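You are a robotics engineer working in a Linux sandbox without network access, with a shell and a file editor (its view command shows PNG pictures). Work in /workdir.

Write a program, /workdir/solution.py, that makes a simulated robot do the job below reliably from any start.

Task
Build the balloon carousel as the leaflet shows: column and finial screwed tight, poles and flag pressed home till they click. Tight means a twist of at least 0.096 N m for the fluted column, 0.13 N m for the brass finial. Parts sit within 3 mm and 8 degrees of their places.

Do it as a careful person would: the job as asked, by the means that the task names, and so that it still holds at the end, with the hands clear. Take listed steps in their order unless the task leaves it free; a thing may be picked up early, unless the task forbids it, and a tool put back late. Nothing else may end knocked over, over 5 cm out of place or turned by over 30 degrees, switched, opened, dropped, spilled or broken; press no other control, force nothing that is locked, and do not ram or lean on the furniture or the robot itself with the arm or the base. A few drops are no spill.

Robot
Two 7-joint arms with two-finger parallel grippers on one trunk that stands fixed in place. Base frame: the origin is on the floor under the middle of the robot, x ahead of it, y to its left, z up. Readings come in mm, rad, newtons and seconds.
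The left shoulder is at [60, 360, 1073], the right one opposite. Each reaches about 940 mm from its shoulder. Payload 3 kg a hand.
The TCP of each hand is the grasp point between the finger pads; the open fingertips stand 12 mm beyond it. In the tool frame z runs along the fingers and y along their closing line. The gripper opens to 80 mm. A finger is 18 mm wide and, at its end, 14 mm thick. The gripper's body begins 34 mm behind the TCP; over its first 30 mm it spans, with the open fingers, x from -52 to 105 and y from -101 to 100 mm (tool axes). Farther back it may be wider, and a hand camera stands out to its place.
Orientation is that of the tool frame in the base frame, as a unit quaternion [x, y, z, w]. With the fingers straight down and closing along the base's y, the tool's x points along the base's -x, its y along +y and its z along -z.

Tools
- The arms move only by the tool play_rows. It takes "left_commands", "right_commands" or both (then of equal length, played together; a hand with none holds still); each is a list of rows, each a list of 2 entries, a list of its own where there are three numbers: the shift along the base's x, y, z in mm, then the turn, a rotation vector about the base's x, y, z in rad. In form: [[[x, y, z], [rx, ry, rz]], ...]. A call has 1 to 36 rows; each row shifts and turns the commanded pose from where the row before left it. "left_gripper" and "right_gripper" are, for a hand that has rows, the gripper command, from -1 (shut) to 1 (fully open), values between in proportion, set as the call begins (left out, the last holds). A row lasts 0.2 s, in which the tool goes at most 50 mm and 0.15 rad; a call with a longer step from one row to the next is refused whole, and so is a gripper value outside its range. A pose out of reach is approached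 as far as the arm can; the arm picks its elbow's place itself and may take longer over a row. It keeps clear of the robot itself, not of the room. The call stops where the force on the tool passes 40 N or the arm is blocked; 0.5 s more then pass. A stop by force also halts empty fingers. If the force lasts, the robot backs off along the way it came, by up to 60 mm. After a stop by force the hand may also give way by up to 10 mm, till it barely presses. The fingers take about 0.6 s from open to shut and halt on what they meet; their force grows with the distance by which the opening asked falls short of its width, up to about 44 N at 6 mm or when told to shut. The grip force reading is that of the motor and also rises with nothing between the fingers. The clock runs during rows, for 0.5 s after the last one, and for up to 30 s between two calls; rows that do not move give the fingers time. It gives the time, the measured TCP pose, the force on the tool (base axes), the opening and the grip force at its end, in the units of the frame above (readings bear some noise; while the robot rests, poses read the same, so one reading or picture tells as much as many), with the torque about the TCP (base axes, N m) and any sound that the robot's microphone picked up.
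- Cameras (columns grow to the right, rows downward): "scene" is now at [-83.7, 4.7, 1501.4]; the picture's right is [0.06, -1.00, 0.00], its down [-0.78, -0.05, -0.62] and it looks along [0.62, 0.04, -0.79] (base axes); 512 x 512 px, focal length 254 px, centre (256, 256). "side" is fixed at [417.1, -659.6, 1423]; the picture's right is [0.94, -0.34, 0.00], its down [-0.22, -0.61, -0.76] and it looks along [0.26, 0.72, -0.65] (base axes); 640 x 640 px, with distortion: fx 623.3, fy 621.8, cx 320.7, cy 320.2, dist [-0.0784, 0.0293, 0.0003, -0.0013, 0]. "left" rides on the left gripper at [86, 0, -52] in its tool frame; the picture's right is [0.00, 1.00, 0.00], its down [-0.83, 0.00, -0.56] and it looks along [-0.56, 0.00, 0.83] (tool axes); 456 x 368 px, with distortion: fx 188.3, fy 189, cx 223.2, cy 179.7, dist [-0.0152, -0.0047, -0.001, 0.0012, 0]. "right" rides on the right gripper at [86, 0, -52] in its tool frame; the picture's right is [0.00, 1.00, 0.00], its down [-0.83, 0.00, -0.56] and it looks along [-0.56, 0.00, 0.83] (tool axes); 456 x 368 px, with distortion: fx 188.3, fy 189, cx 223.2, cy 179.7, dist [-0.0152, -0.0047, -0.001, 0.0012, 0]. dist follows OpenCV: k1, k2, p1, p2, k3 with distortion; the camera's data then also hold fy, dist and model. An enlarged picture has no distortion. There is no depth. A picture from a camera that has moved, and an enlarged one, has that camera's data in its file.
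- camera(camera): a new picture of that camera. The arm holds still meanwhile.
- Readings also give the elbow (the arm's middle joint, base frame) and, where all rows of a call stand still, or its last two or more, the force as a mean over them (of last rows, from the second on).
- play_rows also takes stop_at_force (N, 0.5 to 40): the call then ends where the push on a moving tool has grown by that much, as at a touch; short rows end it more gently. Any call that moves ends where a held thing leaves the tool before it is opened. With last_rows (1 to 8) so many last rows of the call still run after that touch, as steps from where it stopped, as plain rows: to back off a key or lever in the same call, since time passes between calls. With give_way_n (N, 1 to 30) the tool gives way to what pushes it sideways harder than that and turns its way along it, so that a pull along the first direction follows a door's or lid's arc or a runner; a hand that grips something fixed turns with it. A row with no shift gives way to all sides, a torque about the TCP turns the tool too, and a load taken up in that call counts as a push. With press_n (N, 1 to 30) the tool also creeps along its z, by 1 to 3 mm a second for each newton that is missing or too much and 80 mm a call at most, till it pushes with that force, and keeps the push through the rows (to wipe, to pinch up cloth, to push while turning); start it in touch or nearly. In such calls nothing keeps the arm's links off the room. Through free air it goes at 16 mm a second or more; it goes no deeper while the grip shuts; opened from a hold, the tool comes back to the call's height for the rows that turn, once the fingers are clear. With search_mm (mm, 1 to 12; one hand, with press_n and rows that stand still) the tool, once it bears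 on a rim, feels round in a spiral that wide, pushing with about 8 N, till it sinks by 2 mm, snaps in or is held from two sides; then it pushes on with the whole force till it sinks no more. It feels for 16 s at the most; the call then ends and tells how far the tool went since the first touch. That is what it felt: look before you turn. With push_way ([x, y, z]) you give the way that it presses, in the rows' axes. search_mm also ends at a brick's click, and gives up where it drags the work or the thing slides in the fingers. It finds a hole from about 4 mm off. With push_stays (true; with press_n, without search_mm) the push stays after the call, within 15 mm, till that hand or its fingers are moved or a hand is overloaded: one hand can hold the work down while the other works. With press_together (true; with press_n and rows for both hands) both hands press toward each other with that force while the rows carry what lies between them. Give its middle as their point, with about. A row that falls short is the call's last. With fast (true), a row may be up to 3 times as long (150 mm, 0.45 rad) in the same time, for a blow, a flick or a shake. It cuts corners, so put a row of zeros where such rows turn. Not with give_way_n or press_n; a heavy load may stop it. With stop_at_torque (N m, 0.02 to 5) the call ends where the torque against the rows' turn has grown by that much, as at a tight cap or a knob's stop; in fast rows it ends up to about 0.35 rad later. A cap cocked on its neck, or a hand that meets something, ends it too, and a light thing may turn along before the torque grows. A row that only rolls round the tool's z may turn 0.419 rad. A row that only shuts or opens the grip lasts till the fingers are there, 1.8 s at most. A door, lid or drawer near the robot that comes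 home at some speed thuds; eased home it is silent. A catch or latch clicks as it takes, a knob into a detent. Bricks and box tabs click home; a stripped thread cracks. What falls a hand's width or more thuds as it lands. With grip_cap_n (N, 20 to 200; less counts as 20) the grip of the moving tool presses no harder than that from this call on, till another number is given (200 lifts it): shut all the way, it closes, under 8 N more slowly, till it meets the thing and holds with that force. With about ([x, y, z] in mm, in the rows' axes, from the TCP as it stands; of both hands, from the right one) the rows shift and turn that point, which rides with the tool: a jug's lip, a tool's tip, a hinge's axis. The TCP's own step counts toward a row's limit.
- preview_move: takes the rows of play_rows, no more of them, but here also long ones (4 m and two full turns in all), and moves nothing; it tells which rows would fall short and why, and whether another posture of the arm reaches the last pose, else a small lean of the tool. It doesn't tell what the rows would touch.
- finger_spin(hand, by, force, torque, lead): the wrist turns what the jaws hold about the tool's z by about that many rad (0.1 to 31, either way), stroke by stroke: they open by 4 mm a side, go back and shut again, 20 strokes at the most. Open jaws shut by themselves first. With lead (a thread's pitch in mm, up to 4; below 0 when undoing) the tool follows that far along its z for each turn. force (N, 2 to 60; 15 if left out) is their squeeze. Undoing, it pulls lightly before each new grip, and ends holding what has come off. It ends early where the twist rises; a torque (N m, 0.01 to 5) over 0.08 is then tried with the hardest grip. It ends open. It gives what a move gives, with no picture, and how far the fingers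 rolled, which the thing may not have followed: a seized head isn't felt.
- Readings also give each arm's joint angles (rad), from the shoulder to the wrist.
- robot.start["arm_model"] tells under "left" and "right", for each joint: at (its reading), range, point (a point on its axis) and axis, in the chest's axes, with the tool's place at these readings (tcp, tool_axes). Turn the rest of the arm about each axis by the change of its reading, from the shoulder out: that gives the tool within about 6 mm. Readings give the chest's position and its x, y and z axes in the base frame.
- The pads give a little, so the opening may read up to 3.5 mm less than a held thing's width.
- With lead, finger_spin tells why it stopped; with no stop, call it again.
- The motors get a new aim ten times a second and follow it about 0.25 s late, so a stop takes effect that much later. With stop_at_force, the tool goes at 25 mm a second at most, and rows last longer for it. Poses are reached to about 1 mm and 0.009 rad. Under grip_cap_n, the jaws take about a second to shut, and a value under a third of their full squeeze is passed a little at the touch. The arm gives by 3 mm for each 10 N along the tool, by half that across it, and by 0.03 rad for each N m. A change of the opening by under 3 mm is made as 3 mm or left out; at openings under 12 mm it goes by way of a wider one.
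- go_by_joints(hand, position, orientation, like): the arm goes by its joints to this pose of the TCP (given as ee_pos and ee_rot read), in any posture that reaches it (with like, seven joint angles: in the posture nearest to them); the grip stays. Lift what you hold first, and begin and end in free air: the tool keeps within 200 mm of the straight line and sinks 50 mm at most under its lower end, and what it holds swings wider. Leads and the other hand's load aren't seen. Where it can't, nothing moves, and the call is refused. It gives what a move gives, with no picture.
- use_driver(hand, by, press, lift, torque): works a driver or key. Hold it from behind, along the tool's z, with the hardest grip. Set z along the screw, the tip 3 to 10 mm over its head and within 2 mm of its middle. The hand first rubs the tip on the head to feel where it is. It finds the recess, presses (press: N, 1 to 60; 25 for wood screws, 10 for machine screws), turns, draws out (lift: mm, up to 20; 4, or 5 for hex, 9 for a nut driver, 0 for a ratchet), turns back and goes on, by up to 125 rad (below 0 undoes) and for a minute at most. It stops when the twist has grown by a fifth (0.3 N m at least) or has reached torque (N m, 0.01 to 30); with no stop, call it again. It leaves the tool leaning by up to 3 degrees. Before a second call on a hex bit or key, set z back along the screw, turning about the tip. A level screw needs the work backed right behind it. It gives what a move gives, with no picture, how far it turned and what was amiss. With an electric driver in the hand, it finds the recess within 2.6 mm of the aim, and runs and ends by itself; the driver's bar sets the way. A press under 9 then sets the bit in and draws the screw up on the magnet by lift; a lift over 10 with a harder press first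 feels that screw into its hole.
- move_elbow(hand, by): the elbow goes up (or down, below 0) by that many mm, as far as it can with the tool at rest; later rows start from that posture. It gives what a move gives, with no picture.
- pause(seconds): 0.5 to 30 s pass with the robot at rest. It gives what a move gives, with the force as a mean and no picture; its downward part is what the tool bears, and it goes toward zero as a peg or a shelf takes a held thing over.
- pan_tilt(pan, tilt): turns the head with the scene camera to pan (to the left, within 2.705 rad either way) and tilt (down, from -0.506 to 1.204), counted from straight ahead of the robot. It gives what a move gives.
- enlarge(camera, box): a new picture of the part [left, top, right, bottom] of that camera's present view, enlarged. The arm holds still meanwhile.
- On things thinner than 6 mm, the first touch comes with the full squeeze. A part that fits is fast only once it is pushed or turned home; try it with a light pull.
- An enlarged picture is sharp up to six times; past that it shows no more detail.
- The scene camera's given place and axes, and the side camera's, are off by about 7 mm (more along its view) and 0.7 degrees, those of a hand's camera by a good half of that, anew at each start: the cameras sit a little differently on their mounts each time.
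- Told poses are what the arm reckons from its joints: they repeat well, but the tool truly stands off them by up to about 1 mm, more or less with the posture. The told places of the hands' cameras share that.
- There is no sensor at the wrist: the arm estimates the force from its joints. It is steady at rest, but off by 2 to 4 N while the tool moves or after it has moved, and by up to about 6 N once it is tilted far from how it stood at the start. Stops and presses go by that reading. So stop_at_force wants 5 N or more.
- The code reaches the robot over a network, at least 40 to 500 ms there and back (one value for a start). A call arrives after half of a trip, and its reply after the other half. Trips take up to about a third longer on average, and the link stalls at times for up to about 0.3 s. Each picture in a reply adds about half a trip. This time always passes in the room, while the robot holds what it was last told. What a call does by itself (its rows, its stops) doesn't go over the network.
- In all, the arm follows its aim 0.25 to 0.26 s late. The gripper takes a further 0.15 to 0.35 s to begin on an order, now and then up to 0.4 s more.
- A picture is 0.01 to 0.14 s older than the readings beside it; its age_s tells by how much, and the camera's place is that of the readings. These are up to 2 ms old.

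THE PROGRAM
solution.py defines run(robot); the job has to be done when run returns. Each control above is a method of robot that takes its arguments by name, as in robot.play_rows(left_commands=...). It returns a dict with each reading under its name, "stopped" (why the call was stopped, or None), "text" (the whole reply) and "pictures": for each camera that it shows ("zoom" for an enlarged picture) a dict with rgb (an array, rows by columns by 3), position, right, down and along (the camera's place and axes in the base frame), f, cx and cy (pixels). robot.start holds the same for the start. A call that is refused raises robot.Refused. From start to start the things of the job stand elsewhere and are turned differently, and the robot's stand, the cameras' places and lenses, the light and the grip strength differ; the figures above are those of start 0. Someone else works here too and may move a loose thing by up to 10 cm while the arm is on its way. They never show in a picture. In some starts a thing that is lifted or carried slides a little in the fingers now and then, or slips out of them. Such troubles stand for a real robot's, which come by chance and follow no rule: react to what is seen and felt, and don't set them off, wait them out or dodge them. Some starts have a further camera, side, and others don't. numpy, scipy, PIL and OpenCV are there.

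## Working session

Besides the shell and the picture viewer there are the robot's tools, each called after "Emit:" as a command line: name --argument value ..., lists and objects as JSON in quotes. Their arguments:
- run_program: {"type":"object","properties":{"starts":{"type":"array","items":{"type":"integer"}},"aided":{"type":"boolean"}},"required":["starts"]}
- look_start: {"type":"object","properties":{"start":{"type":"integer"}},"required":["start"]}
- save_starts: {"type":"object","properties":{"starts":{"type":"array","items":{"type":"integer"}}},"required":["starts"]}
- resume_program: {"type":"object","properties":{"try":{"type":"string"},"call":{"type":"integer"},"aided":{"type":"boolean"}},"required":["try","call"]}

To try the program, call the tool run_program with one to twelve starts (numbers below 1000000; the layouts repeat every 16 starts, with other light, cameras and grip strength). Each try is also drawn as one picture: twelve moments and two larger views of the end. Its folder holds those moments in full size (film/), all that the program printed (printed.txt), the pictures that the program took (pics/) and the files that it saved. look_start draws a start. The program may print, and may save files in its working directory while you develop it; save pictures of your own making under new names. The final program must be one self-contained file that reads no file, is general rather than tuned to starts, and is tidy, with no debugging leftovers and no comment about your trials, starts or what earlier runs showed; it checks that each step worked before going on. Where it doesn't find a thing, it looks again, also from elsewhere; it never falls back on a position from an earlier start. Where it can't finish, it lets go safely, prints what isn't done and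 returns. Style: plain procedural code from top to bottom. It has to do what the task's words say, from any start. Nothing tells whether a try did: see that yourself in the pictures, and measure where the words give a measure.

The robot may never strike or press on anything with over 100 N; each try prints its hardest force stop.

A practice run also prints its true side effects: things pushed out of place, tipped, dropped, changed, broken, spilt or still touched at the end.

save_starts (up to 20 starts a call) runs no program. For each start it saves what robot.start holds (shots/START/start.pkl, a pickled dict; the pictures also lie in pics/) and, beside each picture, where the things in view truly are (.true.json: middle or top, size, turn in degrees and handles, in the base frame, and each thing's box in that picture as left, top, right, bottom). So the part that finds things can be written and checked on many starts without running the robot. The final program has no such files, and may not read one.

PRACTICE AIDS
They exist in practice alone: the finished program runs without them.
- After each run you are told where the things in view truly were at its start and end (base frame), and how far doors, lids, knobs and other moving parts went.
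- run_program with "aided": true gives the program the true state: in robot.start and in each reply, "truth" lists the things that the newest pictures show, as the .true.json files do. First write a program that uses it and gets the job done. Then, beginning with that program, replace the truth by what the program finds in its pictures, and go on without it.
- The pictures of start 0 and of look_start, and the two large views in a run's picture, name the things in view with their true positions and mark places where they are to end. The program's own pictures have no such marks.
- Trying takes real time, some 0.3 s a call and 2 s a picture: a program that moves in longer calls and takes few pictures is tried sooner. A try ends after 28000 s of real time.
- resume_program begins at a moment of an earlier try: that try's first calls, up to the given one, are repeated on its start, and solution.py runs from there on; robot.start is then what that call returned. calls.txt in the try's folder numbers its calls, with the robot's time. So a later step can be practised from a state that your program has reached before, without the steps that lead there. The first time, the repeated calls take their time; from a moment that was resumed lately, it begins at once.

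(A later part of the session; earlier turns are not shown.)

```bash
cd /workdir && cat src/i_finish.py; cat dev/fake.py dev/vt.py dev/data.py dev/lib0.py; ls runs | tail -30
```

```text
# ---------------------------------------------------------------- making the parts fast

# a thread's pitch, the turn that runs it down, and a twist that is safely over the one asked for
THREADS = dict(column=(1.25, 18.5, 0.15), finial=(1.0, 37.5, 0.18))
ROLL_STEP = 0.06
UPRIGHT_GRIPS = dict(column=(107, 24.6), pole=(105, 5.8), finial=(14.5, 24.8), flag=(14.5, 13.9))


def come_down_on(robot, name, yaws=YAWS, swing=0.0):
    """Bring open jaws straight down round a fitted part, ready to turn by some angle; tells which hand it is."""
    height, width = UPRIGHT_GRIPS[kind_of(name)]
    hover, ways = length_of(kind_of(name)) - height + 26, []
    places, axes = np.tile(things[name][0] + height * UP, (len(yaws), 1)), about(2, yaws) @ FINGERS_DOWN
    for hand in HANDS:
        joints, costs = rank_descents(hand, (places, axes), hover, width + 13, [name, other(hand)])
        costs += (np.abs(joints[:, 6] - swing / 2 - arms[hand]["range"][6].mean()) / 2) ** 4
        costs += np.linalg.norm(tool_pose(hand)[0] - places[0]) / 200 + state["doubt"] * state["dice"].random(len(costs))
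        ways += [(costs[choice], hand, choice, joints[choice]) for choice in cheapest(costs, 3)]
    for _, hand, choice, joints in sorted(ways, key=lambda way: way[0]):
        take_turn(robot, hand)
        grip(robot, hand, width + 13)
        if travel(robot, hand, joints):
            inspect(robot, hand, name, FITS[kind_of(name)][2])
            tool = (np.r_[look_at_tip(robot, hand, name)[:2], things[name][0][2] + height], axes[choice])
            steer(robot, hand, raised(tool, hover))
            if lower(robot, hand, hover) > 3:
                raise Setback(f"the fingers met something over the {name}")
            steer(robot, hand, tool)
            return hand
    raise Setback(f"the hand does not get over the {name}")


def come_away(robot, hand, name):
    height, width = UPRIGHT_GRIPS[kind_of(name)]
    grip(robot, hand, width + 13)
    lift(robot, hand, length_of(kind_of(name)) - height + 26)


def sink_to(name, height):
    """Note how far over its seat a fitted part is."""
    seats[name][0][2] = FITS[kind_of(name)][0] + height
    set_base(things["base"])


def run_down(robot, hand, name):
    """Spin the part between the jaws down its thread till the twist rises."""
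    lead, turns, _ = THREADS[name]
    (place, axes), wrist = tool_pose(hand), joints_of(hand)[6]
    height, total = seats[name][0][2] - FITS[name][0], 0.0
    for _ in range(8):
        text = note(robot.finger_spin(hand=hand, by=13, force=20, torque=0.1, lead=lead))["text"]
        total += sum(map(float, re.findall(r"fingers rolled: *(-?[\d.]*\d)", text)))
        shift(robot, hand, np.zeros(3), (joints_of(hand)[6] - wrist) * UP)
        sunk = min(total * lead / (2 * np.pi), height)
        sink_to(name, height - sunk)
        steer(robot, hand, (place - sunk * UP, axes))
        if "rose to the torque" in text or total > turns + 12:
            break


def roll(robot, hand, steps):
    """Roll the tool clockwise in short steps; tells the twist against it after each."""
    return [play(robot, hand, [[np.zeros(3), -ROLL_STEP * UP]])[f"{hand}_ft_torque"][2] for _ in range(steps)]


def screw_tight(robot, name):
    """Run a part down its thread, then turn it on till the arm feels more twist than with empty jaws."""
    for _ in range(4):
        hand = come_down_on(robot, name, swing=-1.5)
        run_down(robot, hand, name)
        enough = np.mean(roll(robot, hand, 9)[1:]) + THREADS[name][2]
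        grip(robot, hand, 0, grip_cap_n=200)
        twists = roll(robot, hand, 9)
        while np.mean(twists[-6:]) < enough and len(twists) < 20:
            twists += roll(robot, hand, 1)
        come_away(robot, hand, name)
        height = inspect(robot, hand, name, FITS[name][2], ROLL_STEP * len(twists) + 0.1)
        if np.mean(twists[-6:]) >= enough and height < 2.2:
            return
    raise Setback(f"the {name} does not get tight")


def press_home(robot, name):
    """Press a pole or the flag down till it clicks; the flag's pennant is first turned the way the leaflet shows."""
    forces = [20, 25, 30]
    for _ in range(8):
        if state["clicks"] or not forces:
            break
        if name == "flag":
            swing = wrap(pennant_heading() - heading(things[name][1]))
            hand = come_down_on(robot, name, heading(things[name][1]) + np.array([0, np.pi]), np.clip(swing, -1.6, 1.6))
            swing = wrap(pennant_heading() - heading(things[name][1]))
        else:
            hand, swing = come_down_on(robot, name), 0.0
        grip(robot, hand, 0, grip_cap_n=200)
        before = heading(tool_pose(hand)[1])
        shift(robot, hand, np.zeros(3), np.clip(swing, -1.6, 1.6) * UP)
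        seats[name] = (seats[name][0], about(2, heading(tool_pose(hand)[1]) - before) @ seats[name][1])
        if abs(swing) < 0.3:
            press(robot, hand, forces.pop(0))
        set_base(things["base"])
        come_away(robot, hand, name)
        inspect(robot, hand, name, FITS[kind_of(name)][2])
    if not state["clicks"]:
        raise Setback(f"the {name} does not click")
    sink_to(name, 0)


# ---------------------------------------------------------------- the job

STEPS = ("column", *POLES, *BALLOONS, "canopy", "finial", "flag")
SETBACKS = 14


def fit_part(robot, name):
    """Do one step of the leaflet, from wherever it was left."""
    kind = kind_of(name)
    if name not in seats:
        if not load:
            fetch(robot, name)
        hand = load["hand"]
        put_on(robot, name)
        inspect(robot, hand, name, 3 if kind in ("balloon", "canopy") else FITS[kind][2])
    if kind in THREADS:
        screw_tight(robot, name)
    elif kind in ("pole", "flag"):
        press_home(robot, name)
    sink_to(name, 0)


def back_off(robot):
    """Get the hands up from the work; one that holds nothing is opened first."""
    note(robot.pause(seconds=1))
    for hand in HANDS:
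        height = tool_pose(hand)[0][2] - state["table"]
        if height < 260:
            if not holds(hand):
                grip(robot, hand, min(80, opening_of(hand) + 13))
            shift(robot, hand, 45 * UP, step=10)
    check_load()


def finish(robot):
    """Lay down what is still held and draw both arms back."""
    if load:
        lay_down(robot, spare_goals(load["name"], load["origin"]))
    for hand in HANDS:
        park(robot, hand)


def run(robot):
    begin(robot)
    todo = list(STEPS)
    for attempt in range(SETBACKS):
        try:
            if attempt:
                back_off(robot)
            take_stock(robot, attempt)
            if not seats and not load:
                bring_base_near(robot)
                clear_the_way(robot)
            while todo:
                fit_part(robot, todo[0])
                todo.pop(0)
                state["doubt"] = 0.0
            break
        except (Setback, robot.Refused) as trouble:
            print(f"Looking again, as {trouble}.")
            state["doubt"] += 0.7
    for step in (back_off, finish)[not todo:]:
        try:
            step(robot)
        except (Setback, robot.Refused) as trouble:
            print(f"While drawing back: {trouble}.")
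    print("Not done: " + ", ".join(todo) if todo else "The carousel is built.")
exec(open('/workdir/dev/vt.py').read())
# a kinematic stand-in for the robot, to check plans without the simulator
class Fake:
    def __init__(s,start): s.start=start; s.r=dict(start); s.n=0; s.say=True
    def set(s,h,q):
        p,R=arm_chain(h,q[None])[0]; s.r=dict(s.r); s.r[h+'_joint angles']=q; s.r[h+'_ee_pos']=p[0]; s.r[h+'_ee_rot']=Rotation.from_matrix(R[0]).as_quat(); return s.r
    def go_by_joints(s,hand,position,orientation,like):
        if s.say: print('  gbj',hand,np.round(position),np.round(like,2))
        return s.set(hand,np.array(like))
    def play_rows(s,**k):
        h='left' if 'left_commands' in k else 'right'; rows=np.array(k[h+'_commands']); q=joints_of(h)[None]; p,R=tool_pose(h)
        for d,w in rows: p=p+d; R=turn(w)@R; q=solve_joints(h,(p[None],R[None]),q)[0]
        if s.say and rows.any(): print('  rows',h,len(rows),p.round())
        if h+'_gripper' in k: s.r=dict(s.r); s.r[h+'_opening']=40*(k[h+'_gripper']+1)
        return s.set(h,q[0])
def load_cal(s):
    cal=pickle.load(open('/tmp/cal.pkl','rb')); D=cal_log(s); r=Fake(dict(D['start'],pictures=None)); begin(r); state['white']={}
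    for h in HANDS: b,state['offset'][h],state['white'][h]=cal[s,h]
    things['base']=((cal[s,'left'][0][0]+b[0])/2,b[1]); state['table']=things['base'][0][2]
    return r,D['V'],D['C'],truths(s)
def load_ck(run,call):
    f=glob.glob(f'/workdir/runs/{run}/ck_{call:04d}_*.pkl')[0]
    n,name,st,ar,th,se,lo=pickle.load(open(f,'rb'))
    for a,b in ((state,st),(arms,ar),(things,th),(seats,se),(load,lo)): a.clear(); a.update(b)
    return Fake(state['reading']),name
def pic(run,n):
    import json
    f=sorted(glob.glob(f'/workdir/runs/{run}/pics/*_zoom.png'),key=lambda s:int(s.split('/')[-1].split('_')[0]))[n]; d=json.load(open(f[:-3]+'json')); d['rgb']=cv2.imread(f)[...,::-1].copy(); return d
def pic_at(run,call):
    """the zoom picture taken by a call"""
    L=[l.split() for l in open(f'/workdir/runs/{run}/calls.txt')]
    k=[int(l[0]) for l in L if l[-1]=='enlarge'].index(call)
    return pic(run,k)
import sys,pickle,time; sys.path.insert(0,'/workdir/dev')
from data import *
import glob
for f in sorted(glob.glob('/workdir/src/[a-y]_*.py')): exec(compile(open(f).read(),f,'exec'))
np.set_printoptions(suppress=True,linewidth=200,precision=2)
if 'ground' not in globals():
    def ground(p): return np.full(len(p),720.)
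state.update(offset={h:np.zeros(6) for h in HANDS},white={h:np.array([135.,135,135]) for h in HANDS},table=720.)
def draw(view,items,scale=2,skip=()):
    im=cv2.resize(view['rgb'],None,fx=scale,fy=scale,interpolation=cv2.INTER_CUBIC).copy()
    for it in items:
        kind,pose=it[:2]
        P,u,n,k=seen_edges(view,kind,pose,skip or tuple(it[2:]))
        for x,y in (u+.5)*scale-.5: cv2.circle(im,(int(round(x)),int(round(y))),0 if scale<1.4 else 1,(0,255,255),-1)
    return im
def logview(run,name):
    for e in pickle.load(open(f'/workdir/runs/{run}/log.pkl','rb')):
        if e['name']==name:
            v=make_view(e['hand'],e['pic'],e['read'][e['hand']+'_opening']); v['read']=e['read']; return v
def toolpose(r,h): return np.array(r[h+'_ee_pos']),Rotation.from_quat(r[h+'_ee_rot']).as_matrix()
TN={'base':'carousel base','canopy':'striped canopy','column':'fluted column','pole':'brass pole','balloon':'little balloon','finial':'brass finial','flag':'little flag'}
def err(T,name,pose):
    k=kind_of(name); c=pose[0]+pose[1][:,2]*length_of(k)/2
    if k=='flag': c=c+pose[1][:,0]*6.5
    t=min([t for t in T if t['name']==TN[k]],key=lambda t:np.linalg.norm(t['centre']-c))
    return c-t['centre'],t
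import pickle,glob,numpy as np
def survey_log(s):
    L=pickle.load(open(glob.glob(f'/workdir/runs/01[45]_start{s}/log.pkl')[0],'rb'))
    import json
    th={}
    for f in sorted(glob.glob(f'/workdir/shots/{s%16}/pics/*.true.json')):
        for t in json.load(open(f))['things']: th[(t['name'],round(t['centre'][0]/8),round(t['centre'][1]/8))]=t
    out=list(th.values())
    for t in L[-1]['things']:
        if all(np.linalg.norm(np.array(t['centre'])-o['centre'])>4 for o in out): out.append(t)
    return L[:-1],out,L[-1]['start']
def sheet(ims,cols,path,scale=1):
    import cv2
    h=max(i.shape[0] for i in ims); w=max(i.shape[1] for i in ims)
    M=np.zeros((h*((len(ims)+cols-1)//cols),w*cols,3),np.uint8)
    for k,i in enumerate(ims):
        if i.ndim==2: i=np.stack([i]*3,-1)
        M[k//cols*h:k//cols*h+i.shape[0],k%cols*w:k%cols*w+i.shape[1]]=np.clip(i,0,255)
    if scale!=1: M=cv2.resize(M,None,fx=scale,fy=scale,interpolation=cv2.INTER_AREA if scale<1 else cv2.INTER_CUBIC)
    cv2.imwrite(path,M[...,::-1])
def truths(s):
    return survey_log(16+s%16)[1]
def cal_log(s):
    return pickle.load(open(glob.glob(f'/workdir/runs/*_start{s}/log.pkl')[0],'rb'))
import numpy as np, cv2, json
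from PIL import Image
from scipy.spatial.transform import Rotation as Rot
DOWN = Rot.from_quat([0,1,0,0])
S={}
def note(r):
    S['r']=r
    return r
def pose(h):
    r=S['r']; return np.array(r[h+'_ee_pos'],float), Rot.from_quat(r[h+'_ee_rot'])
def orient(yaw=0,pitch=0):
    return Rot.from_euler('z',yaw,degrees=True)*Rot.from_euler('y',-pitch,degrees=True)*DOWN
def move(robot,h,p,R=None,step=40,**kw):
    p0,R0=pose(h)
    if R is None: R=R0
    d=np.array(p,float)-p0; w=(R*R0.inv()).as_rotvec()
    n=int(max(1,np.ceil(np.linalg.norm(d)/step),np.ceil(np.linalg.norm(w)/0.14)))
    rows=[[list(d/n),list(w/n)]]*n
    for i in range(0,n,36):
        r=note(robot.play_rows(**{h+'_commands':rows[i:i+36]},**kw))
    if r['stopped']: print('STOP',r['stopped'])
    return r
def cam(robot,h):
    return robot.camera(camera=h)['pictures'][h]
def project(c,P):
    d=np.atleast_2d(P)-c['position']
    x=d@c['right']/(d@c['along']); y=d@c['down']/(d@c['along'])
    if 'dist' in c:
        k1,k2,p1,p2,k3=c['dist']; r2=x*x+y*y; g=1+k1*r2+k2*r2*r2+k3*r2**3
        x,y=x*g+2*p1*x*y+p2*(r2+2*x*x), y*g+p1*(r2+2*y*y)+2*p2*x*y
    return np.stack([c['cx']+c['f']*x,c['cy']+c.get('fy',c['f'])*y],-1)
def zoom(robot,h,c,P,half,name=None):
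    u,v=project(c,P)[0]
    H,W=c['rgb'].shape[:2]
    hv=half*H/W
    u=np.clip(u,half,W-half); v=np.clip(v,hv,H-hv)
    z=robot.enlarge(camera=h,box=[int(u-half),int(v-hv),int(u+half),int(v+hv)])['pictures']['zoom']
    if name: Image.fromarray(z['rgb']).save(name+'.png')
    return z
def look(robot,h,P,dist,yaw,pitch):
    R=orient(yaw,pitch)
    al=R.apply([-0.5613,0,0.8276]); c=np.array(P)-al*dist
    p=c-R.apply([86,0,-52])
    print('look',p.round())
    move(robot,h,p,R)
    return cam(robot,h)
import pickle
LOG=[]
def keep(name,z,h=None):
    r=S['r']
    LOG.append(dict(name=name,pic=z,hand=h,read={k:v for k,v in r.items() if k not in('pictures','text')}))
def dump():
    pickle.dump(LOG,open('log.pkl','wb'))
def nominal(h):
    p,R=pose(h)
    return dict(position=p+R.apply([86,0,-52]),right=R.apply([0,1,0]),down=R.apply([-0.8276,0,-0.5613]),along=R.apply([-0.5613,0,0.8276]),f=188.3,fy=189,cx=223.2,cy=179.7,dist=[-0.0152,-0.0047,-0.001,0.0012,0],rgb=np.zeros((368,456,3)))
def aim(robot,h,P,dist,yaw,pitch,roll=0):
    R=orient(yaw,pitch)*Rot.from_euler('x',roll,degrees=True)
    al=R.apply([-0.5613,0,0.8276]); c=np.array(P)-al*dist
    p=c-R.apply([86,0,-52])
    r=move(robot,h,p,R)
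    q,Q=pose(h)
    print('aim',p.round(1),(q-p).round(1),(Q*R.inv()).as_rotvec().round(4),r[h+'_joint angles'],r[h+'_force'],r[h+'_ft_torque'])
def snap(robot,h,P,size,name):
    c=nominal(h)
    half=max(38,size/2*188/np.linalg.norm(np.array(P)-c['position']))
    z=zoom(robot,h,c,P,half,name); keep(name,z,h); return z
def truth(robot,name):
    out=[]
    for t in S.get('truth',[]):
        if t['name']==name: out.append(t)
    return out
def show(r,h,tag=''):
    extra=[l for l in r['text'].split('\n') if not l.startswith(('left_','right_','chest','head','time','left joints','right joints'))]
    print(tag,'t',r['time'],r[h+'_ee_pos'],r[h+'_ee_rot'],'F',r[h+'_force'],'T',r[h+'_ft_torque'],'op',r[h+'_opening'],r[h+'_grip_force'],extra)
ZERO=[[0,0,0],[0,0,0]]
def grip(robot,h,mm,**kw):
    r=note(robot.play_rows(**{h+'_commands':[ZERO],h+'_gripper':float(np.clip(mm/40-1,-1,1))},**kw)); return r
def settle(robot,h,p,R,n=3):
    for i in range(n):
        move(robot,h,p,R)
        q,Q=pose(h)
        e=q-p; w=(Q*R.inv()).as_rotvec()
        print('  settle',e.round(1),w.round(4))
        if np.linalg.norm(e)<0.3 and np.linalg.norm(w)<0.003: break
def tr(r,names):
    for t in r.get('truth',[]):
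        if t['name'] in names: print('   ',t['name'],t['centre'],t['yaw'],t['tilt'],t['foot_top_z'])
def yaws(robot,h,names=('fluted column','carousel base','brass finial')):
    r=robot.camera(camera=h)
    return {t['name'][-6:]:(t['yaw'],t['centre']) for t in r['truth'] if t['name'] in names and t['centre'][2]>740}
016_start35
016_start36
016_start37
016_start38
016_start39
017_start42
017_start43
018_start1
018_start12
018_start15
018_start2
018_start5
018_start7
019_start10
020_start10
021_start42
022_start10
023_start42
024_start48
024_start49
024_start50
024_start51
024_start52
024_start53
024_start54
024_start55
024_start56
024_start57
024_start58
024_start59
```

```bash
cd /workdir && ls runs/024_start55 | head -40; ls runs/024_start55/film; head -5 runs/024_start55/calls.txt; sed -n 1,200p runs/024_start57/printed.txt | cut -c1-170 | head -150
```

```text
calls.txt
ck_0050_column.pkl
ck_0123_pole1.pkl
ck_0157_pole2.pkl
ck_0180_pole3.pkl
ck_0210_pole4.pkl
ck_0250_pole4.pkl
ck_0288_balloonred.pkl
ck_0316_balloonblue.pkl
ck_0342_balloonyellow.pkl
ck_0371_balloongreen.pkl
ck_0404_canopy.pkl
ck_0449_canopy.pkl
ck_0476_finial.pkl
ck_0565_flag.pkl
film
film.png
pics
printed.txt
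solution.py
00_0s.png
01_26s.png
02_82s.png
03_104s.png
04_180s.png
05_248s.png
06_324s.png
07_418s.png
08_520s.png
09_641s.png
10_808s.png
11_1018s.png
1 2.0 s go_by_joints
2 2.8 s play_rows
3 3.8 s go_by_joints
4 3.9 s enlarge
5 4.0 s enlarge
    70   52 take_stock 0  -> None 
      base <[719.1  69.2 720.4] h-136 t0.0>
      canopy <[615.  259.1 721.3] h31 t0.0>
      balloon red <[ 861.9 -136.4  719.3] h111 t0.0>
      balloon blue <[ 802.2 -114.8  718.6] h56 t0.0>
      balloon yellow <[551.7 -73.9 718.4] h-9 t0.0>
      balloon green <[688.3 -95.6 718.6] h116 t0.0>
      column <[798.5 221.  734.2] h-66 t0.1>
      pole 1 <[ 696.8 -211.3  726. ] h105 t0.2>
      pole 2 <[ 756.6 -219.6  725.8] h63 t0.1>
      pole 3 <[ 636.7 -203.3  727. ] h-85 t0.0>
      pole 4 <[ 817.  -227.9  726.8] h-130 t0.0>
      finial <[693.9 373.4 720.9] h-25 t0.0>
      flag <[603.6  96.8 728.1] h-127 t93.8>
      levels {'left': np.float64(721.3869155932705), 'right': np.float64(719.3969644368746)} offs [array([-3.67,  0.53,  0.43,  0.01, -0.01,  0.  ]), array([ 1.34, -1.42,
   105   55   locate [1] base  -> 1.43 <[719.6  68.1 719.6] h-136 t0.0>
   110   57   lower right 38.10  -> -0.50 z [719.7  68.  777.2] F [-1.4, -2.1, 1.6] op 21.0 clicks 0
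   111   58  pick_up base {..}  -> True right w 7.3 slant -23 <[22.3  0.  53.1] h78 t157.1>
   119   64   fit [1] base <[688.9  29.1 719.4] h-136 t0.0> [1] [6]  -> (<[688.9  29.2 719.5] h-139 t0.0>,0.83) 
   119   64  look_at_base right  -> None <[688.9  29.2 719.5] h-139 t0.0>
   119   64 bring_base_near   -> None 
   119   64 clear_the_way   -> None 
   135   71   locate [1] column  -> 1.29 <[798.  220.8 735.4] h-66 t0.1>
   144   76   lower left 56.31  -> -0.39 z [798.6 221.8 851. ] F [0.5, -1.9, 1.2] op 18.9 clicks 0
   145   77  pick_up column {..}  -> True left w 5.2 slant 0 <[  0.   -0.  115.7] h-129 t180.0>
   151   80  carry {..}  -> 4 
   151   81  look_at_load   -> 0.76 <[  0.   -0.3 116.5] h-129 t179.4><[689.3  27.9 789.9] h-79 t0.7>
   151   82    fit [1] base <[688.2  31.  721.4] h-139 t0.0> [1] [6]  -> (<[688.   31.1 721.4] h-139 t0.0>,0.88) 
   151   82   look_at_base left  -> None <[688.   31.1 721.4] h-139 t0.0>
   151   82  look_at_seat [ 0.  0. 42.]  -> [687.99  31.09 763.39] 
   154   85  look_at_load   -> 0.75 <[  0.   -0.3 116.6] h-129 t179.1><[688.1  31.4 791.4] h-79 t1.0>
   154   86    fit [1] base <[688.   31.1 721.4] h-139 t0.0> [1] [6]  -> (<[688.   31.  721.4] h-139 t0.0>,0.88) 
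   154   86   look_at_base left  -> None <[688.   31.  721.4] h-139 t0.0>
   154   86  look_at_seat [ 0.  0. 42.]  -> [688.03  30.99 763.43] 
   163   92  lower left 18.11 6  -> 4.51 z [687.8  30.7 883. ] F [-6.0, -1.4, 7.5] op 5.2 clicks 0
   166   95    fit [1] base <[688.   31.3 721.4] h-139 t0.0> [1] [6]  -> (<[688.1  31.4 721.5] h-139 t0.0>,0.87) 
   166   95   look_at_base left 0.00  -> None <[688.1  31.4 721.5] h-139 t0.0>
   166   96   fit [1] column <[688.   31.2 766.5] h-79 t0.0> [1] [6] pivot=0 -> (<[688.   31.2 767.3] h-79 t0.3>,0.77) 
   166   96  inspect left column 8  -> 3.75 <[ 0.   0.  45.8] h60 t0.0> over 3.8
   171   99     fit [1] base <[688.1  31.4 721.4] h-139 t0.0> [1] [6]  -> (<[688.1  31.3 721.6] h-139 t0.0>,0.86) 
   171   99    look_at_base left 0.00  -> None <[688.1  31.3 721.6] h-139 t0.0>
   171  100    fit [1] column <[688.   31.3 766.3] h-79 t0.0> [1] [6] pivot=0 -> (<[687.8  31.4 767.5] h-79 t0.4>,0.81) 
   171  100   inspect left column 8  -> 3.94 <[ 0.   0.  45.9] h60 t0.0> over 3.9
   171  101    fit [1] column <[688.1  32.4 767.5] h-79 t0.0> [1] [6] reaches=(1.50,1,0.60,0.40) -> (<[688.1  32.4 767.6] h-79 t0.1>,0.74) 
   171  101   look_at_tip left column  -> [688.23  32.38 906.58] 
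   180  105   lower left 58  -> 0.50 z [688.1  32.4 874.9] F [0.6, -2.0, 1.0] op 37.2 clicks 0
   182  106  come_down_on column swing=-1.50 -> left 
            *** finger_spin ['230.5', 'fingers rolled: 13.003']
            *** finger_spin ['263.0', 'fingers rolled: 4.922', 'stopped: the twist at the wrist rose to the torque asked for']
   275  118  run_down left column  -> None 
            roll [-0.06 -0.01 -0.05 -0.08 -0.04 -0.06  0.   -0.08 -0.13] -1.46 35.5
            roll [0.15 0.05 0.03 0.2  0.08 0.07 0.   0.13 0.06] -1.96 22.7
            roll [-0.03] -2.01 22.7
            roll [0.12] -2.06 22.5
            roll [0.1] -2.12 22.5
            roll [0.15] -2.17 22.5
            roll [0.16] -2.22 22.5
            roll [0.16] -2.28 22.5
   305  146    fit [1] base <[683.1  32.4 721.4] h-148 t0.0> [1] [6]  -> (<[682.   32.6 721.7] h-149 t0.0>,0.87) 
   305  146   look_at_base left 1.00  -> None <[682.   32.6 721.7] h-149 t0.0>
   305  147   fit [1] column <[682.   32.6 762.6] h-89 t0.0> [1] [6] pivot=0 -> (<[682.1  32.7 763.5] h-89 t0.4>,0.74) 
   305  147  inspect left column 8 1.00  -> -0.20 <[ 0.  0. 42.] h60 t0.0> over 0.0
   305  147 fit_part column  -> None 
   321  155   locate [1] pole 1  -> 0.41 <[ 696.5 -211.3  726.2] h105 t0.1>
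   326  157   lower right 44.87  -> -0.13 z [ 696.7 -211.3  836.1] F [-0.1, -2.9, -0.7] op 18.5 clicks 0
   327  158  pick_up pole 1 {..}  -> True right w 5.5 slant 0 <[  0.  -0. 110.] h91 t180.0>
   333  161  carry {..}  -> 66 
   333  162  look_at_load   -> 0.98 <[ -0.    0.6 109.5] h91 t179.3><[722.5  57.2 780.4] h121 t0.9>
   333  163    fit [1] base <[682.7  30.4 719.4] h-149 t0.0> [1] [6]  -> (<[683.   30.4 719.7] h-150 t0.0>,0.83) 
   333  163   look_at_base right  -> None <[683.   30.4 719.7] h-150 t0.0>
   333  163  look_at_seat [-46.   0.  31.]  -> [722.72  53.51 750.66] 
   337  167  look_at_load   -> 0.96 <[ -0.    0.5 109.5] h91 t179.1><[722.8  53.5 777.8] h121 t0.9>
   337  168    fit [1] base <[683.   30.7 719.4] h-150 t0.0> [1] [6]  -> (<[682.9  30.7 719.5] h-150 t0.0>,0.85) 
   337  168   look_at_base right  -> None <[682.9  30.7 719.5] h-150 t0.0>
   337  168  look_at_seat [-46.   0.  31.]  -> [722.69  53.82 750.52] 
   346  174  lower right 16.58 6  -> 2.78 z [723.   54.2 861.3] F [-1.8, -2.5, 5.0] op 5.5 clicks 0
            *** play_rows ['heard: snap']
   349  175  press right 20  -> None z [724.5  55.2 859.1] F [-2.9, -3.5, 19.4] op 5.5 clicks 1
   353  178    fit [1] base <[682.9  30.7 719.4] h-150 t0.0> [1] [6]  -> (<[683.   30.6 719.6] h-150 t0.0>,0.85) 
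   353  178   look_at_base right 0.00  -> None <[683.   30.6 719.6] h-150 t0.0>
   353  179   fit [1] pole <[723.   53.3 750.6] h121 t0.0> [1] [6] pivot=0 -> (<[723.1  53.3 749.9] h121 t0.4>,0.86) 
   353  179  inspect right pole 1 7  -> -0.71 <[-46.   0.  31.] h-90 t0.0> over 0.0
   353  179 fit_part pole 1  -> None 
   362  184   locate [1] pole 2  -> 0.85 <[ 756.  -219.3  726.3] h63 t0.1>
   367  186   lower right 45.22  -> -0.78 z [ 755.7 -219.6  835.5] F [-0.4, -1.1, -0.4] op 18.5 clicks 1
   368  187  pick_up pole 2 {..}  -> True right w 5.5 slant 0 <[  0.    0.  109.4] h132 t180.0>
   381  193  carry {..}  -> 69 
   381  194  look_at_load   -> 0.96 <[  0.   -0.2 108.9] h132 t179.4><[660.7  69.1 778. ] h165 t0.7>
   381  195    fit [1] base <[682.7  30.3 719.4] h-150 t0.0> [1] [6]  -> (<[682.8  30.5 719.4] h-150 t0.0>,0.83) 
   381  195   look_at_base right  -> None <[682.8  30.5 719.4] h-150 t0.0>
   381  195  look_at_seat [  0. -46.  31.]  -> [659.76  70.26 750.44] 
   389  201  lower right 16.79 6  -> 2.89 z [660.1  71.1 860.7] F [-2.0, -2.4, 5.4] op 5.5 clicks 0
            *** play_rows ['heard: snap']
   392  202  press right 20  -> None z [660.4  71.9 859.3] F [-6.6, -5.9, 20.9] op 5.5 clicks 1
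   396  205    fit [1] base <[682.8  30.8 719.4] h-150 t0.0> [1] [6]  -> (<[682.8  30.9 719.5] h-150 t0.0>,0.84) 
   396  205   look_at_base right 0.00  -> None <[682.8  30.9 719.5] h-150 t0.0>
   396  206   fit [1] pole <[659.8  70.8 751.1] h164 t0.0> [1] [6] pivot=0 -> (<[660.   70.8 750.8] h164 t0.1>,0.95) 
   396  206  inspect right pole 2 7  -> 0.29 <[  0.  -46.   31.3] h-45 t0.0> over 0.3
   396  206 fit_part pole 2  -> None 
   405  211   locate [1] pole 3  -> 1.15 <[ 636.6 -202.8  726. ] h-85 t0.1>
   414  216   lower right 45.32  -> -0.58 z [ 636.1 -203.2  835.4] F [-2.0, -2.6, 0.7] op 18.5 clicks 1
   415  217  pick_up pole 3 {..}  -> True right w 5.5 slant 0 <[  0.   -0.  109.6] h-5 t180.0>
   426  223  carry {..}  -> 12 
   426  224  look_at_load   -> 0.78 <[ -0.1  -0.2 108.5] h-5 t179.4><[643.3   9.1 779.5] h29 t0.6>
   426  225    fit [1] base <[683.2  30.5 719.4] h-150 t0.0> [1] [6]  -> (<[683.1  30.4 719.6] h-151 t0.0>,0.86) 
   426  225   look_at_base right  -> None <[683.1  30.4 719.6] h-151 t0.0>
   426  225  look_at_seat [46.  0. 31.]  -> [643.03   7.72 750.57] 
   435  231  lower right 17.26 6  -> 3.26 z [643.8   8.3 860.8] F [-1.3, -3.1, 5.6] op 5.5 clicks 0
            *** play_rows ['heard: snap']
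   438  232  press right 20  -> None z [643.8   8.8 857.4] F [-5.9, -4.8, 19.5] op 5.5 clicks 1
   442  235    fit [1] base <[683.1  30.7 719.4] h-151 t0.0> [1] [6]  -> (<[683.1  30.6 719.6] h-150 t0.0>,0.85) 
   442  235   look_at_base right 0.00  -> None <[683.1  30.6 719.6] h-150 t0.0>
   442  236   fit [1] pole <[643.1   7.7 750.6] h30 t0.0> [1] [6] pivot=0 -> (<[643.1   7.7 750.2] h30 t0.3>,0.89) 
   442  236  inspect right pole 3 7  -> -0.39 <[46.  0. 31.] h-180 t0.0> over 0.0
   442  236 fit_part pole 3  -> None 
   449  241   locate [1] pole 4  -> 2.15 <[ 814.9 -227.6  726.7] h-130 t0.0>
   457  246   lower right 44.65  -> 0.95 z [ 814.7 -228.4  837.6] F [-0.1, -1.3, 1.2] op 18.5 clicks 1
   458  247  pick_up pole 4 {..}  -> True right w 5.5 slant 0 <[  0.  -0. 111.] h130 t180.0>
   477  256  carry {..}  -> 10 
   477  257  look_at_load   -> 0.81 <[ -0.    0.2 110.7] h130 t179.4><[705.3  -8.1 777.8] h-1 t0.8>
   477  258    fit [1] base <[683.4  30.6 719.4] h-150 t0.0> [1] [6]  -> (<[683.4  30.5 719.5] h-150 t0.0>,0.83) 
   477  258   look_at_base right  -> None <[683.4  30.5 719.5] h-150 t0.0>
   477  258  look_at_seat [ 0. 46. 31.]  -> [706.31  -9.35 750.49] 
   485  263  lower right 16.75 6  -> 3.15 z [706.2  -8.5 862.8] F [-2.3, -3.0, 3.6] op 5.5 clicks 0
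            *** play_rows ['heard: snap']
   488  264  press right 20  -> None z [706.4  -8.2 861.3] F [-6.0, -4.0, 18.0] op 5.5 clicks 1
   492  267    fit [1] base <[683.4  30.5 719.4] h-150 t0.0> [1] [6]  -> (<[683.5  30.5 719.6] h-150 t0.0>,0.84) 
   492  267   look_at_base right 0.00  -> None <[683.5  30.5 719.6] h-150 t0.0>
   492  268   fit [1] pole <[706.2  -9.6 750.7] h-0 t0.0> [1] [6] pivot=0 -> (<[706.2  -9.6 749.5] h-0 t0.7>,0.93) 
   492  268  inspect right pole 4 7  -> -1.05 <[ 0. 46. 31.] h150 t0.0> over 0.0
   492  268 fit_part pole 4  -> None 
   501  273   locate [1] balloon red  -> 0.96 <[ 862.  -137.2  719.9] h111 t0.0>
   509  278   lower right 47.38  -> 0.98 z [ 861.8 -136.5  755.9] F [-1.5, -2.1, 1.1] op 43.5 clicks 1
   511  279  pick_up balloon red {..}  -> True right w 29.8 slant -23 <[14.2 -0.  33.2] h84 t157.2>
   522  285  carry {..}  -> 188 
   522  286  look_at_load   -> 0.77 <[14.4 -0.  32.6] h85 t155.6><[707.   -9.9 888.9] h-165 t1.7>
   522  287    fit [1] base <[683.1  30.8 719.4] h-150 t0.0> [1] [6]  -> (<[683.2  30.8 719.6] h-150 t0.0>,0.85) 
   522  287   look_at_base right  -> None <[683.2  30.8 719.6] h-150 t0.0>
   522  288    fit [1] pole <[706.1  -8.4 750.6] h-1 t0.0> [1] [6] reaches=(1.50,1,0.60,0.40) -> (<[706.3  -8.6 750.8] h-1 t0.1>,0.94) 
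   522  288   look_at_tip right pole 4  -> [706.09  -8.59 872.76] 
   522  288  look_at_seat [ 0. 46. 60.]  -> [706.09  -8.59 779.64] 
   530  290  lower right 68.90 6  -> 1.00 z [705.6  -8.5 844.3] F [0.1, -1.6, 0.1] op 29.8 clicks 0
   534  293    fit [1] base <[683.2  30.8 719.4] h-150 t0.0> [1] [6]  -> (<[683.3  30.6 719.6] h-150 t0.0>,0.85) 
   534  293   look_at_base right 0.00  -> None <[683.3  30.6 719.6] h-150 t0.0>
   534  294   fit [1] balloon <[706.1  -9.3 780.1] h-165 t0.0> [1] [6] pivot=0 -> (<[706.1  -9.9 780.9] h-165 t0.5>,0.68) 
   534  294  inspect right balloon red 3  -> 1.25 <[ 0.  46.  61.2] h-15 t0.0> over 1.2
   534  294 fit_part balloon red  -> None 
   540  298   locate [1] balloon blue  -> 2.85 <[ 801.9 -116.9  720.4] h56 t0.0>
   546  301   lower right 48.00  -> 0.30 z [ 801.8 -116.8  755.7] F [-0.4, -1.3, -1.8] op 43.9 clicks 0
   548  302  pick_up balloon blue {..}  -> True right w 29.0 slant 0 <[ 0.   0.  35.4] h-131 t180.0>
```

View /workdir/runs/024_start57/film.png

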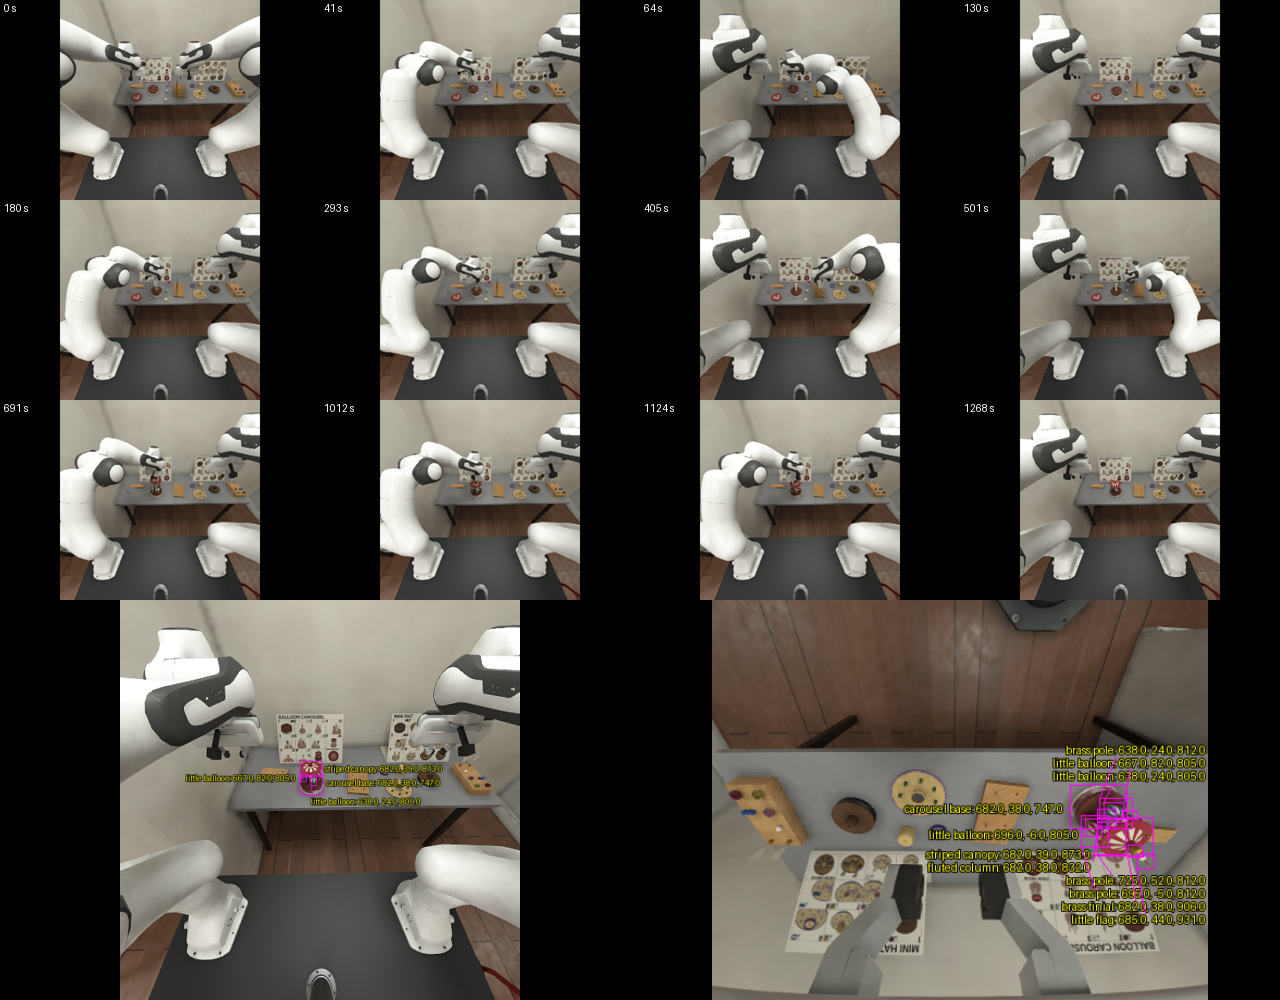

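```bash
cd /workdir && sed -n 150,330p runs/024_start57/printed.txt | grep -v "fit \[1\] base\|look_at_base" | cut -c1-170 | tail -130
```

```text
   642  362  carry {..}  -> 85 
   642  363  look_at_load   -> 0.65 <[-1.3 -0.3 35.5] h123 t178.0><[660.2  71.8 889.1] h164 t1.8>
   642  365    fit [1] pole <[660.2  70.9 750.8] h165 t0.0> [1] [6] reaches=(1.50,1,0.60,0.40) -> (<[660.2  70.9 750.7] h165 t0.0>,0.94) 
   642  365   look_at_tip right pole 2  -> [660.22  70.91 872.71] 
   642  365  look_at_seat [  0. -46.  60.]  -> [660.22  70.91 779.77] 
   652  370  lower right 54.59 6  -> -0.21 z [660.4  69.8 857.1] F [-0.6, -3.8, -0.6] op 28.8 clicks 0
   656  374   fit [1] balloon <[659.6  71.  779.1] h164 t0.0> [1] [6] pivot=0 -> (<[659.5  70.5 779.9] h164 t0.5>,0.68) 
   656  374  inspect right balloon green 3  -> 0.23 <[  0.  -46.   60.2] h-46 t0.0> over 0.2
   656  374 fit_part balloon green  -> None 
   668  381   locate [1] canopy  -> 0.16 <[615.1 259.1 721.3] h31 t0.0>
   676  386   lower left 37.62  -> 0.32 z [614.9 258.4 761.1] F [0.5, 0.1, 0.8] op 37.6 clicks 0
   677  387  pick_up canopy {..}  -> True left w 23.5 slant 0 <[ 0.   0.  39.9] h134 t180.0>
   684  390  carry {..}  -> 2 
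   684  391  look_at_load   -> 0.78 <[-0.5 -0.3 40.3] h134 t179.3><[684.   30.7 916.3] h30 t0.9>
   684  392  look_at_seat [  0.   0. 134.]  -> [682.22  33.12 855.42] 
   689  396  look_at_load   -> 0.81 <[-0.6 -0.3 40.4] h134 t179.1><[682.6  33.3 918.6] h30 t0.9>
   689  397  look_at_seat [  0.   0. 134.]  -> [682.01  32.93 855.49] 
   699  402  lower left 52.81 6  -> 0.71 z [682.   32.9 895.1] F [1.5, -0.7, 1.2] op 23.5 clicks 0
   702  405    fit [1] canopy <[682.4  34.  855.4] h30 t0.0> [1] [6]  -> (<[682.4  34.  855.4] h30 t0.0>,0.79) 
   702  406   fit [1] canopy <[682.4  34.  855.4] h30 t0.0> [1] [6] pivot=0 -> (<[682.3  34.  855.3] h30 t0.1>,0.78) 
   702  406  inspect left canopy 3  -> -0.08 <[  0.   0. 134.] h180 t0.0> over 0.0
   702  406 fit_part canopy  -> None 
   709  410   locate [1] finial  -> 0.42 <[694.  373.1 721.2] h-25 t0.0>
   714  412   lower left 47.92  -> 0.42 z [694.  373.2 735.6] F [1.6, -2.4, 0.2] op 36.5 clicks 0
   716  413  pick_up finial {..}  -> True left w 24.6 slant 0 <[ 0.  -0.  14.5] h-110 t180.0>
   724  417  carry {..}  -> 5 
   724  418  look_at_load   -> 0.82 <[-0.1  0.  15.3] h-110 t179.2><[682.9  34.  918.2] h-75 t1.2>
   724  419    fit [1] canopy <[682.4  33.7 855.4] h30 t0.0> [1] [6]  -> (<[682.4  33.8 855.2] h30 t0.0>,0.78) 
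   724  420    fit [1] column <[682.2  32.9 763.2] h-90 t0.0> [1] [6] reaches=(1.50,1,0.60,0.40) -> (<[682.4  33.1 763.1] h-90 t0.0>,0.82) 
   724  420   look_at_tip left column  -> [682.37  33.   902.14] 
   724  420  look_at_seat [  0.   0. 172.]  -> [682.37  33.   893.17] 
   730  423  lower left 13.92 6  -> 6.52 z [683.   32.1 913.5] F [-0.3, -2.8, 1.2] op 24.6 clicks 0
   733  426    fit [1] canopy <[682.4  33.1 855.4] h30 t0.0> [1] [6]  -> (<[682.3  33.  855.3] h30 t0.0>,0.78) 
   733  427   fit [1] finial <[682.3  32.6 899.3] h-75 t0.0> [1] [6] pivot=0 -> (<[682.2  32.8 899.5] h-75 t0.8>,0.85) 
   733  427  inspect left finial 7.30  -> 6.24 <[  0.    0.  178.2] h75 t0.0> over 6.2
   739  430     fit [1] canopy <[681.9  33.  855.4] h30 t0.0> [1] [6]  -> (<[681.9  33.2 855.3] h30 t0.0>,0.80) 
   739  431    fit [1] finial <[682.   33.2 899.5] h-75 t0.0> [1] [6] pivot=0 -> (<[682.   33.1 899.7] h-75 t0.3>,0.80) 
   739  431   inspect left finial 7.30  -> 6.43 <[  0.    0.  178.4] h75 t0.0> over 6.4
   739  432    fit [1] finial <[682.1  33.2 899.7] h-75 t0.0> [1] [6] reaches=(1.50,1,0.60,0.40) -> (<[682.1  33.1 899.7] h-75 t0.0>,0.80) 
   739  432   look_at_tip left finial  -> [682.08  33.12 928.74] 
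   748  437   lower left 40.50  -> -0.40 z [682.2  32.5 914.3] F [0.0, -1.2, 0.0] op 37.6 clicks 0
   752  441  come_down_on finial swing=-1.50 -> left 
            *** finger_spin ['802.1', 'fingers rolled: 13.003']
            *** finger_spin ['856.9', 'fingers rolled: 13.003']
            *** finger_spin ['911.6', 'fingers rolled: 11.222', 'stopped: the twist at the wrist rose to the torque asked for']
   923  457  run_down left finial  -> None 
            roll [-0.01 -0.04 -0.02  0.    0.02  0.    0.    0.04 -0.04] -1.46 37.8
            roll [0.05 0.07 0.08 0.04 0.07 0.16 0.19 0.06 0.03] -1.95 23.7
            roll [0.02] -2.01 23.9
            roll [0.06] -2.07 24.1
            roll [-0.01] -2.12 24.4
            roll [0.03] -2.17 24.4
            roll [-0.01] -2.23 24.4
            roll [-0.04] -2.28 24.4
            roll [0.] -2.34 24.4
            roll [-0.01] -2.4 24.4
            roll [0.02] -2.45 24.1
            roll [0.07] -2.51 23.9
            roll [0.16] -2.56 23.7
   957  490    fit [1] canopy <[681.9  33.5 855.4] h30 t0.0> [1] [6]  -> (<[681.9  33.5 855.6] h30 t0.0>,0.76) 
   957  491   fit [1] finial <[681.8  33.1 893.1] h-75 t0.0> [1] [6] pivot=0 -> (<[682.   33.1 893.5] h-75 t0.4>,0.82) 
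   957  491  inspect left finial 7.30 1.30  -> -0.07 <[  0.   0. 172.] h75 t0.0> over 0.0
   966  496     fit [1] canopy <[682.2  33.1 855.4] h30 t0.0> [1] [6]  -> (<[682.1  33.3 855.1] h30 t0.0>,0.78) 
   966  497    fit [1] finial <[682.3  33.  893.1] h-75 t0.0> [1] [6] pivot=0 -> (<[682.4  33.  893.3] h-75 t0.5>,0.82) 
   966  497   inspect left finial 7.30  -> 0.20 <[  0.    0.  172.2] h75 t0.0> over 0.2
   966  498    fit [1] finial <[682.2  33.  893.3] h-75 t0.0> [1] [6] reaches=(1.50,1,0.60,0.40) -> (<[682.5  33.1 893.4] h-75 t0.0>,0.80) 
   966  498   look_at_tip left finial  -> [682.49  33.11 922.42] 
   975  503   lower left 40.50  -> -0.80 z [681.9  32.8 907.1] F [0.3, -0.7, 1.0] op 37.8 clicks 0
   977  505  come_down_on finial swing=-1.50 -> left 
            *** finger_spin ['988.3', 'fingers rolled: 0.017', 'stopped: the twist at the wrist rose to the torque asked for']
   990  508  run_down left finial  -> None 
            roll [-0.06 -0.07 -0.09 -0.09 -0.11 -0.12 -0.09 -0.03 -0.11] -2.62 37.8
            roll [-0.07  0.02  0.04  0.    0.04  0.08  0.11  0.1   0.07] -3.11 24.4
            roll [0.08] -3.17 24.6
            roll [0.04] -3.22 24.6
            roll [0.07] -3.29 24.6
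            roll [0.07] -3.34 24.6
            roll [0.01] -3.4 24.4
            roll [-0.05] -3.46 23.9
            roll [-0.07] -3.5 23.7
            roll [0.09] -3.56 23.5
            roll [0.03] -3.62 23.5
            roll [-0.1] -3.64 23.5
            roll [0.08] -3.64 23.5
  1025  541    fit [1] canopy <[681.7  38.3 855.4] h18 t0.0> [1] [6]  -> (<[681.7  39.3 855.4] h19 t0.0>,0.77) 
  1025  542   fit [1] finial <[681.6  39.2 893.1] h-86 t0.0> [1] [6] pivot=0 -> (<[681.7  39.  893.6] h-86 t1.0>,0.83) 
  1025  542  inspect left finial 7.30 1.30  -> 0.28 <[  0.    0.  172.3] h75 t0.0> over 0.3
  1035  547     fit [1] canopy <[681.7  38.9 855.4] h19 t0.0> [1] [6]  -> (<[681.6  39.  855.2] h19 t0.0>,0.80) 
  1035  548    fit [1] finial <[681.8  38.8 893.5] h-86 t0.0> [1] [6] pivot=0 -> (<[681.8  38.8 893.6] h-86 t0.6>,0.83) 
  1035  548   inspect left finial 7.30  -> 0.32 <[  0.    0.  172.3] h75 t0.0> over 0.3
  1035  549    fit [1] finial <[681.8  38.8 893.6] h-86 t0.0> [1] [6] reaches=(1.50,1,0.60,0.40) -> (<[681.9  38.9 893.6] h-86 t0.0>,0.83) 
  1035  549   look_at_tip left finial  -> [681.86  38.87 922.61] 
  1042  552   lower left 40.50  -> -0.90 z [681.7  39.4 907.3] F [1.3, -1.1, 1.2] op 37.6 clicks 0
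  1046  556  come_down_on finial swing=-1.50 -> left 
            *** finger_spin ['1058.2', 'fingers rolled: 0.017', 'stopped: the twist at the wrist rose to the torque asked for']
  1063  562  run_down left finial  -> None 
            roll [-0.16 -0.14 -0.1  -0.13 -0.07 -0.16 -0.13 -0.11 -0.11] -2.37 38.4
            roll [ 0.03  0.03  0.03  0.02  0.09  0.06 -0.01 -0.02 -0.12] -2.86 24.1
            roll [-0.02] -2.92 23.9
            roll [0.01] -2.97 23.7
            roll [-0.03] -3.03 23.5
            roll [-0.01] -3.09 23.5
            roll [0.03] -3.15 23.7
            roll [0.06] -3.2 23.9
            roll [0.07] -3.26 24.1
            roll [-0.01] -3.31 24.4
            roll [0.07] -3.37 24.6
            roll [0.02] -3.43 24.6
            roll [-0.02] -3.48 24.6
  1098  595    fit [1] canopy <[681.6  39.7 855.4] h19 t0.0> [1] [6]  -> (<[681.4  39.8 855.2] h18 t0.0>,0.80) 
  1098  596   fit [1] finial <[681.3  39.7 892.5] h-87 t0.0> [1] [6] pivot=0 -> (<[681.5  39.5 893.3] h-87 t0.7>,0.82) 
  1098  596  inspect left finial 7.30 1.30  -> 0.18 <[  0.    0.  172.2] h75 t0.0> over 0.2
  1105  599     fit [1] canopy <[681.4  39.8 855.4] h18 t0.0> [1] [6]  -> (<[681.4  39.8 855.2] h18 t0.0>,0.80) 
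  1105  600    fit [1] finial <[681.5  39.6 893.3] h-87 t0.0> [1] [6] pivot=0 -> (<[681.6  39.6 893.4] h-87 t0.5>,0.83) 
  1105  600   inspect left finial 7.30  -> 0.20 <[  0.    0.  172.2] h75 t0.0> over 0.2
  1105  601    fit [1] finial <[681.5  39.6 893.4] h-87 t0.0> [1] [6] reaches=(1.50,1,0.60,0.40) -> (<[681.6  39.7 893.4] h-87 t0.0>,0.84) 
  1105  601   look_at_tip left finial  -> [681.55  39.66 922.39] 
  1111  603   lower left 40.50  -> -0.20 z [681.3  39.6 907.7] F [0.0, -0.4, 0.2] op 37.6 clicks 0
  1112  604  come_down_on finial swing=-1.50 -> left 
            *** finger_spin ['1123.9', 'fingers rolled: 0.0', 'stopped: the twist at the wrist rose to the torque asked for']
  1129  610  run_down left finial  -> None 
            roll [-0.19 -0.14 -0.11 -0.09 -0.04 -0.05 -0.05 -0.09 -0.11] -2.37 38.4
            roll [ 0.06  0.06  0.    0.14  0.02  0.04 -0.07 -0.05 -0.05] -2.86 24.1
            roll [0.02] -2.92 24.1
            roll [0.08] -2.97 23.9
            roll [0.] -3.02 23.7
            roll [0.] -3.08 23.5
            roll [0.12] -3.14 23.5
            roll [0.17] -3.2 23.7
            roll [0.18] -3.25 23.9
```

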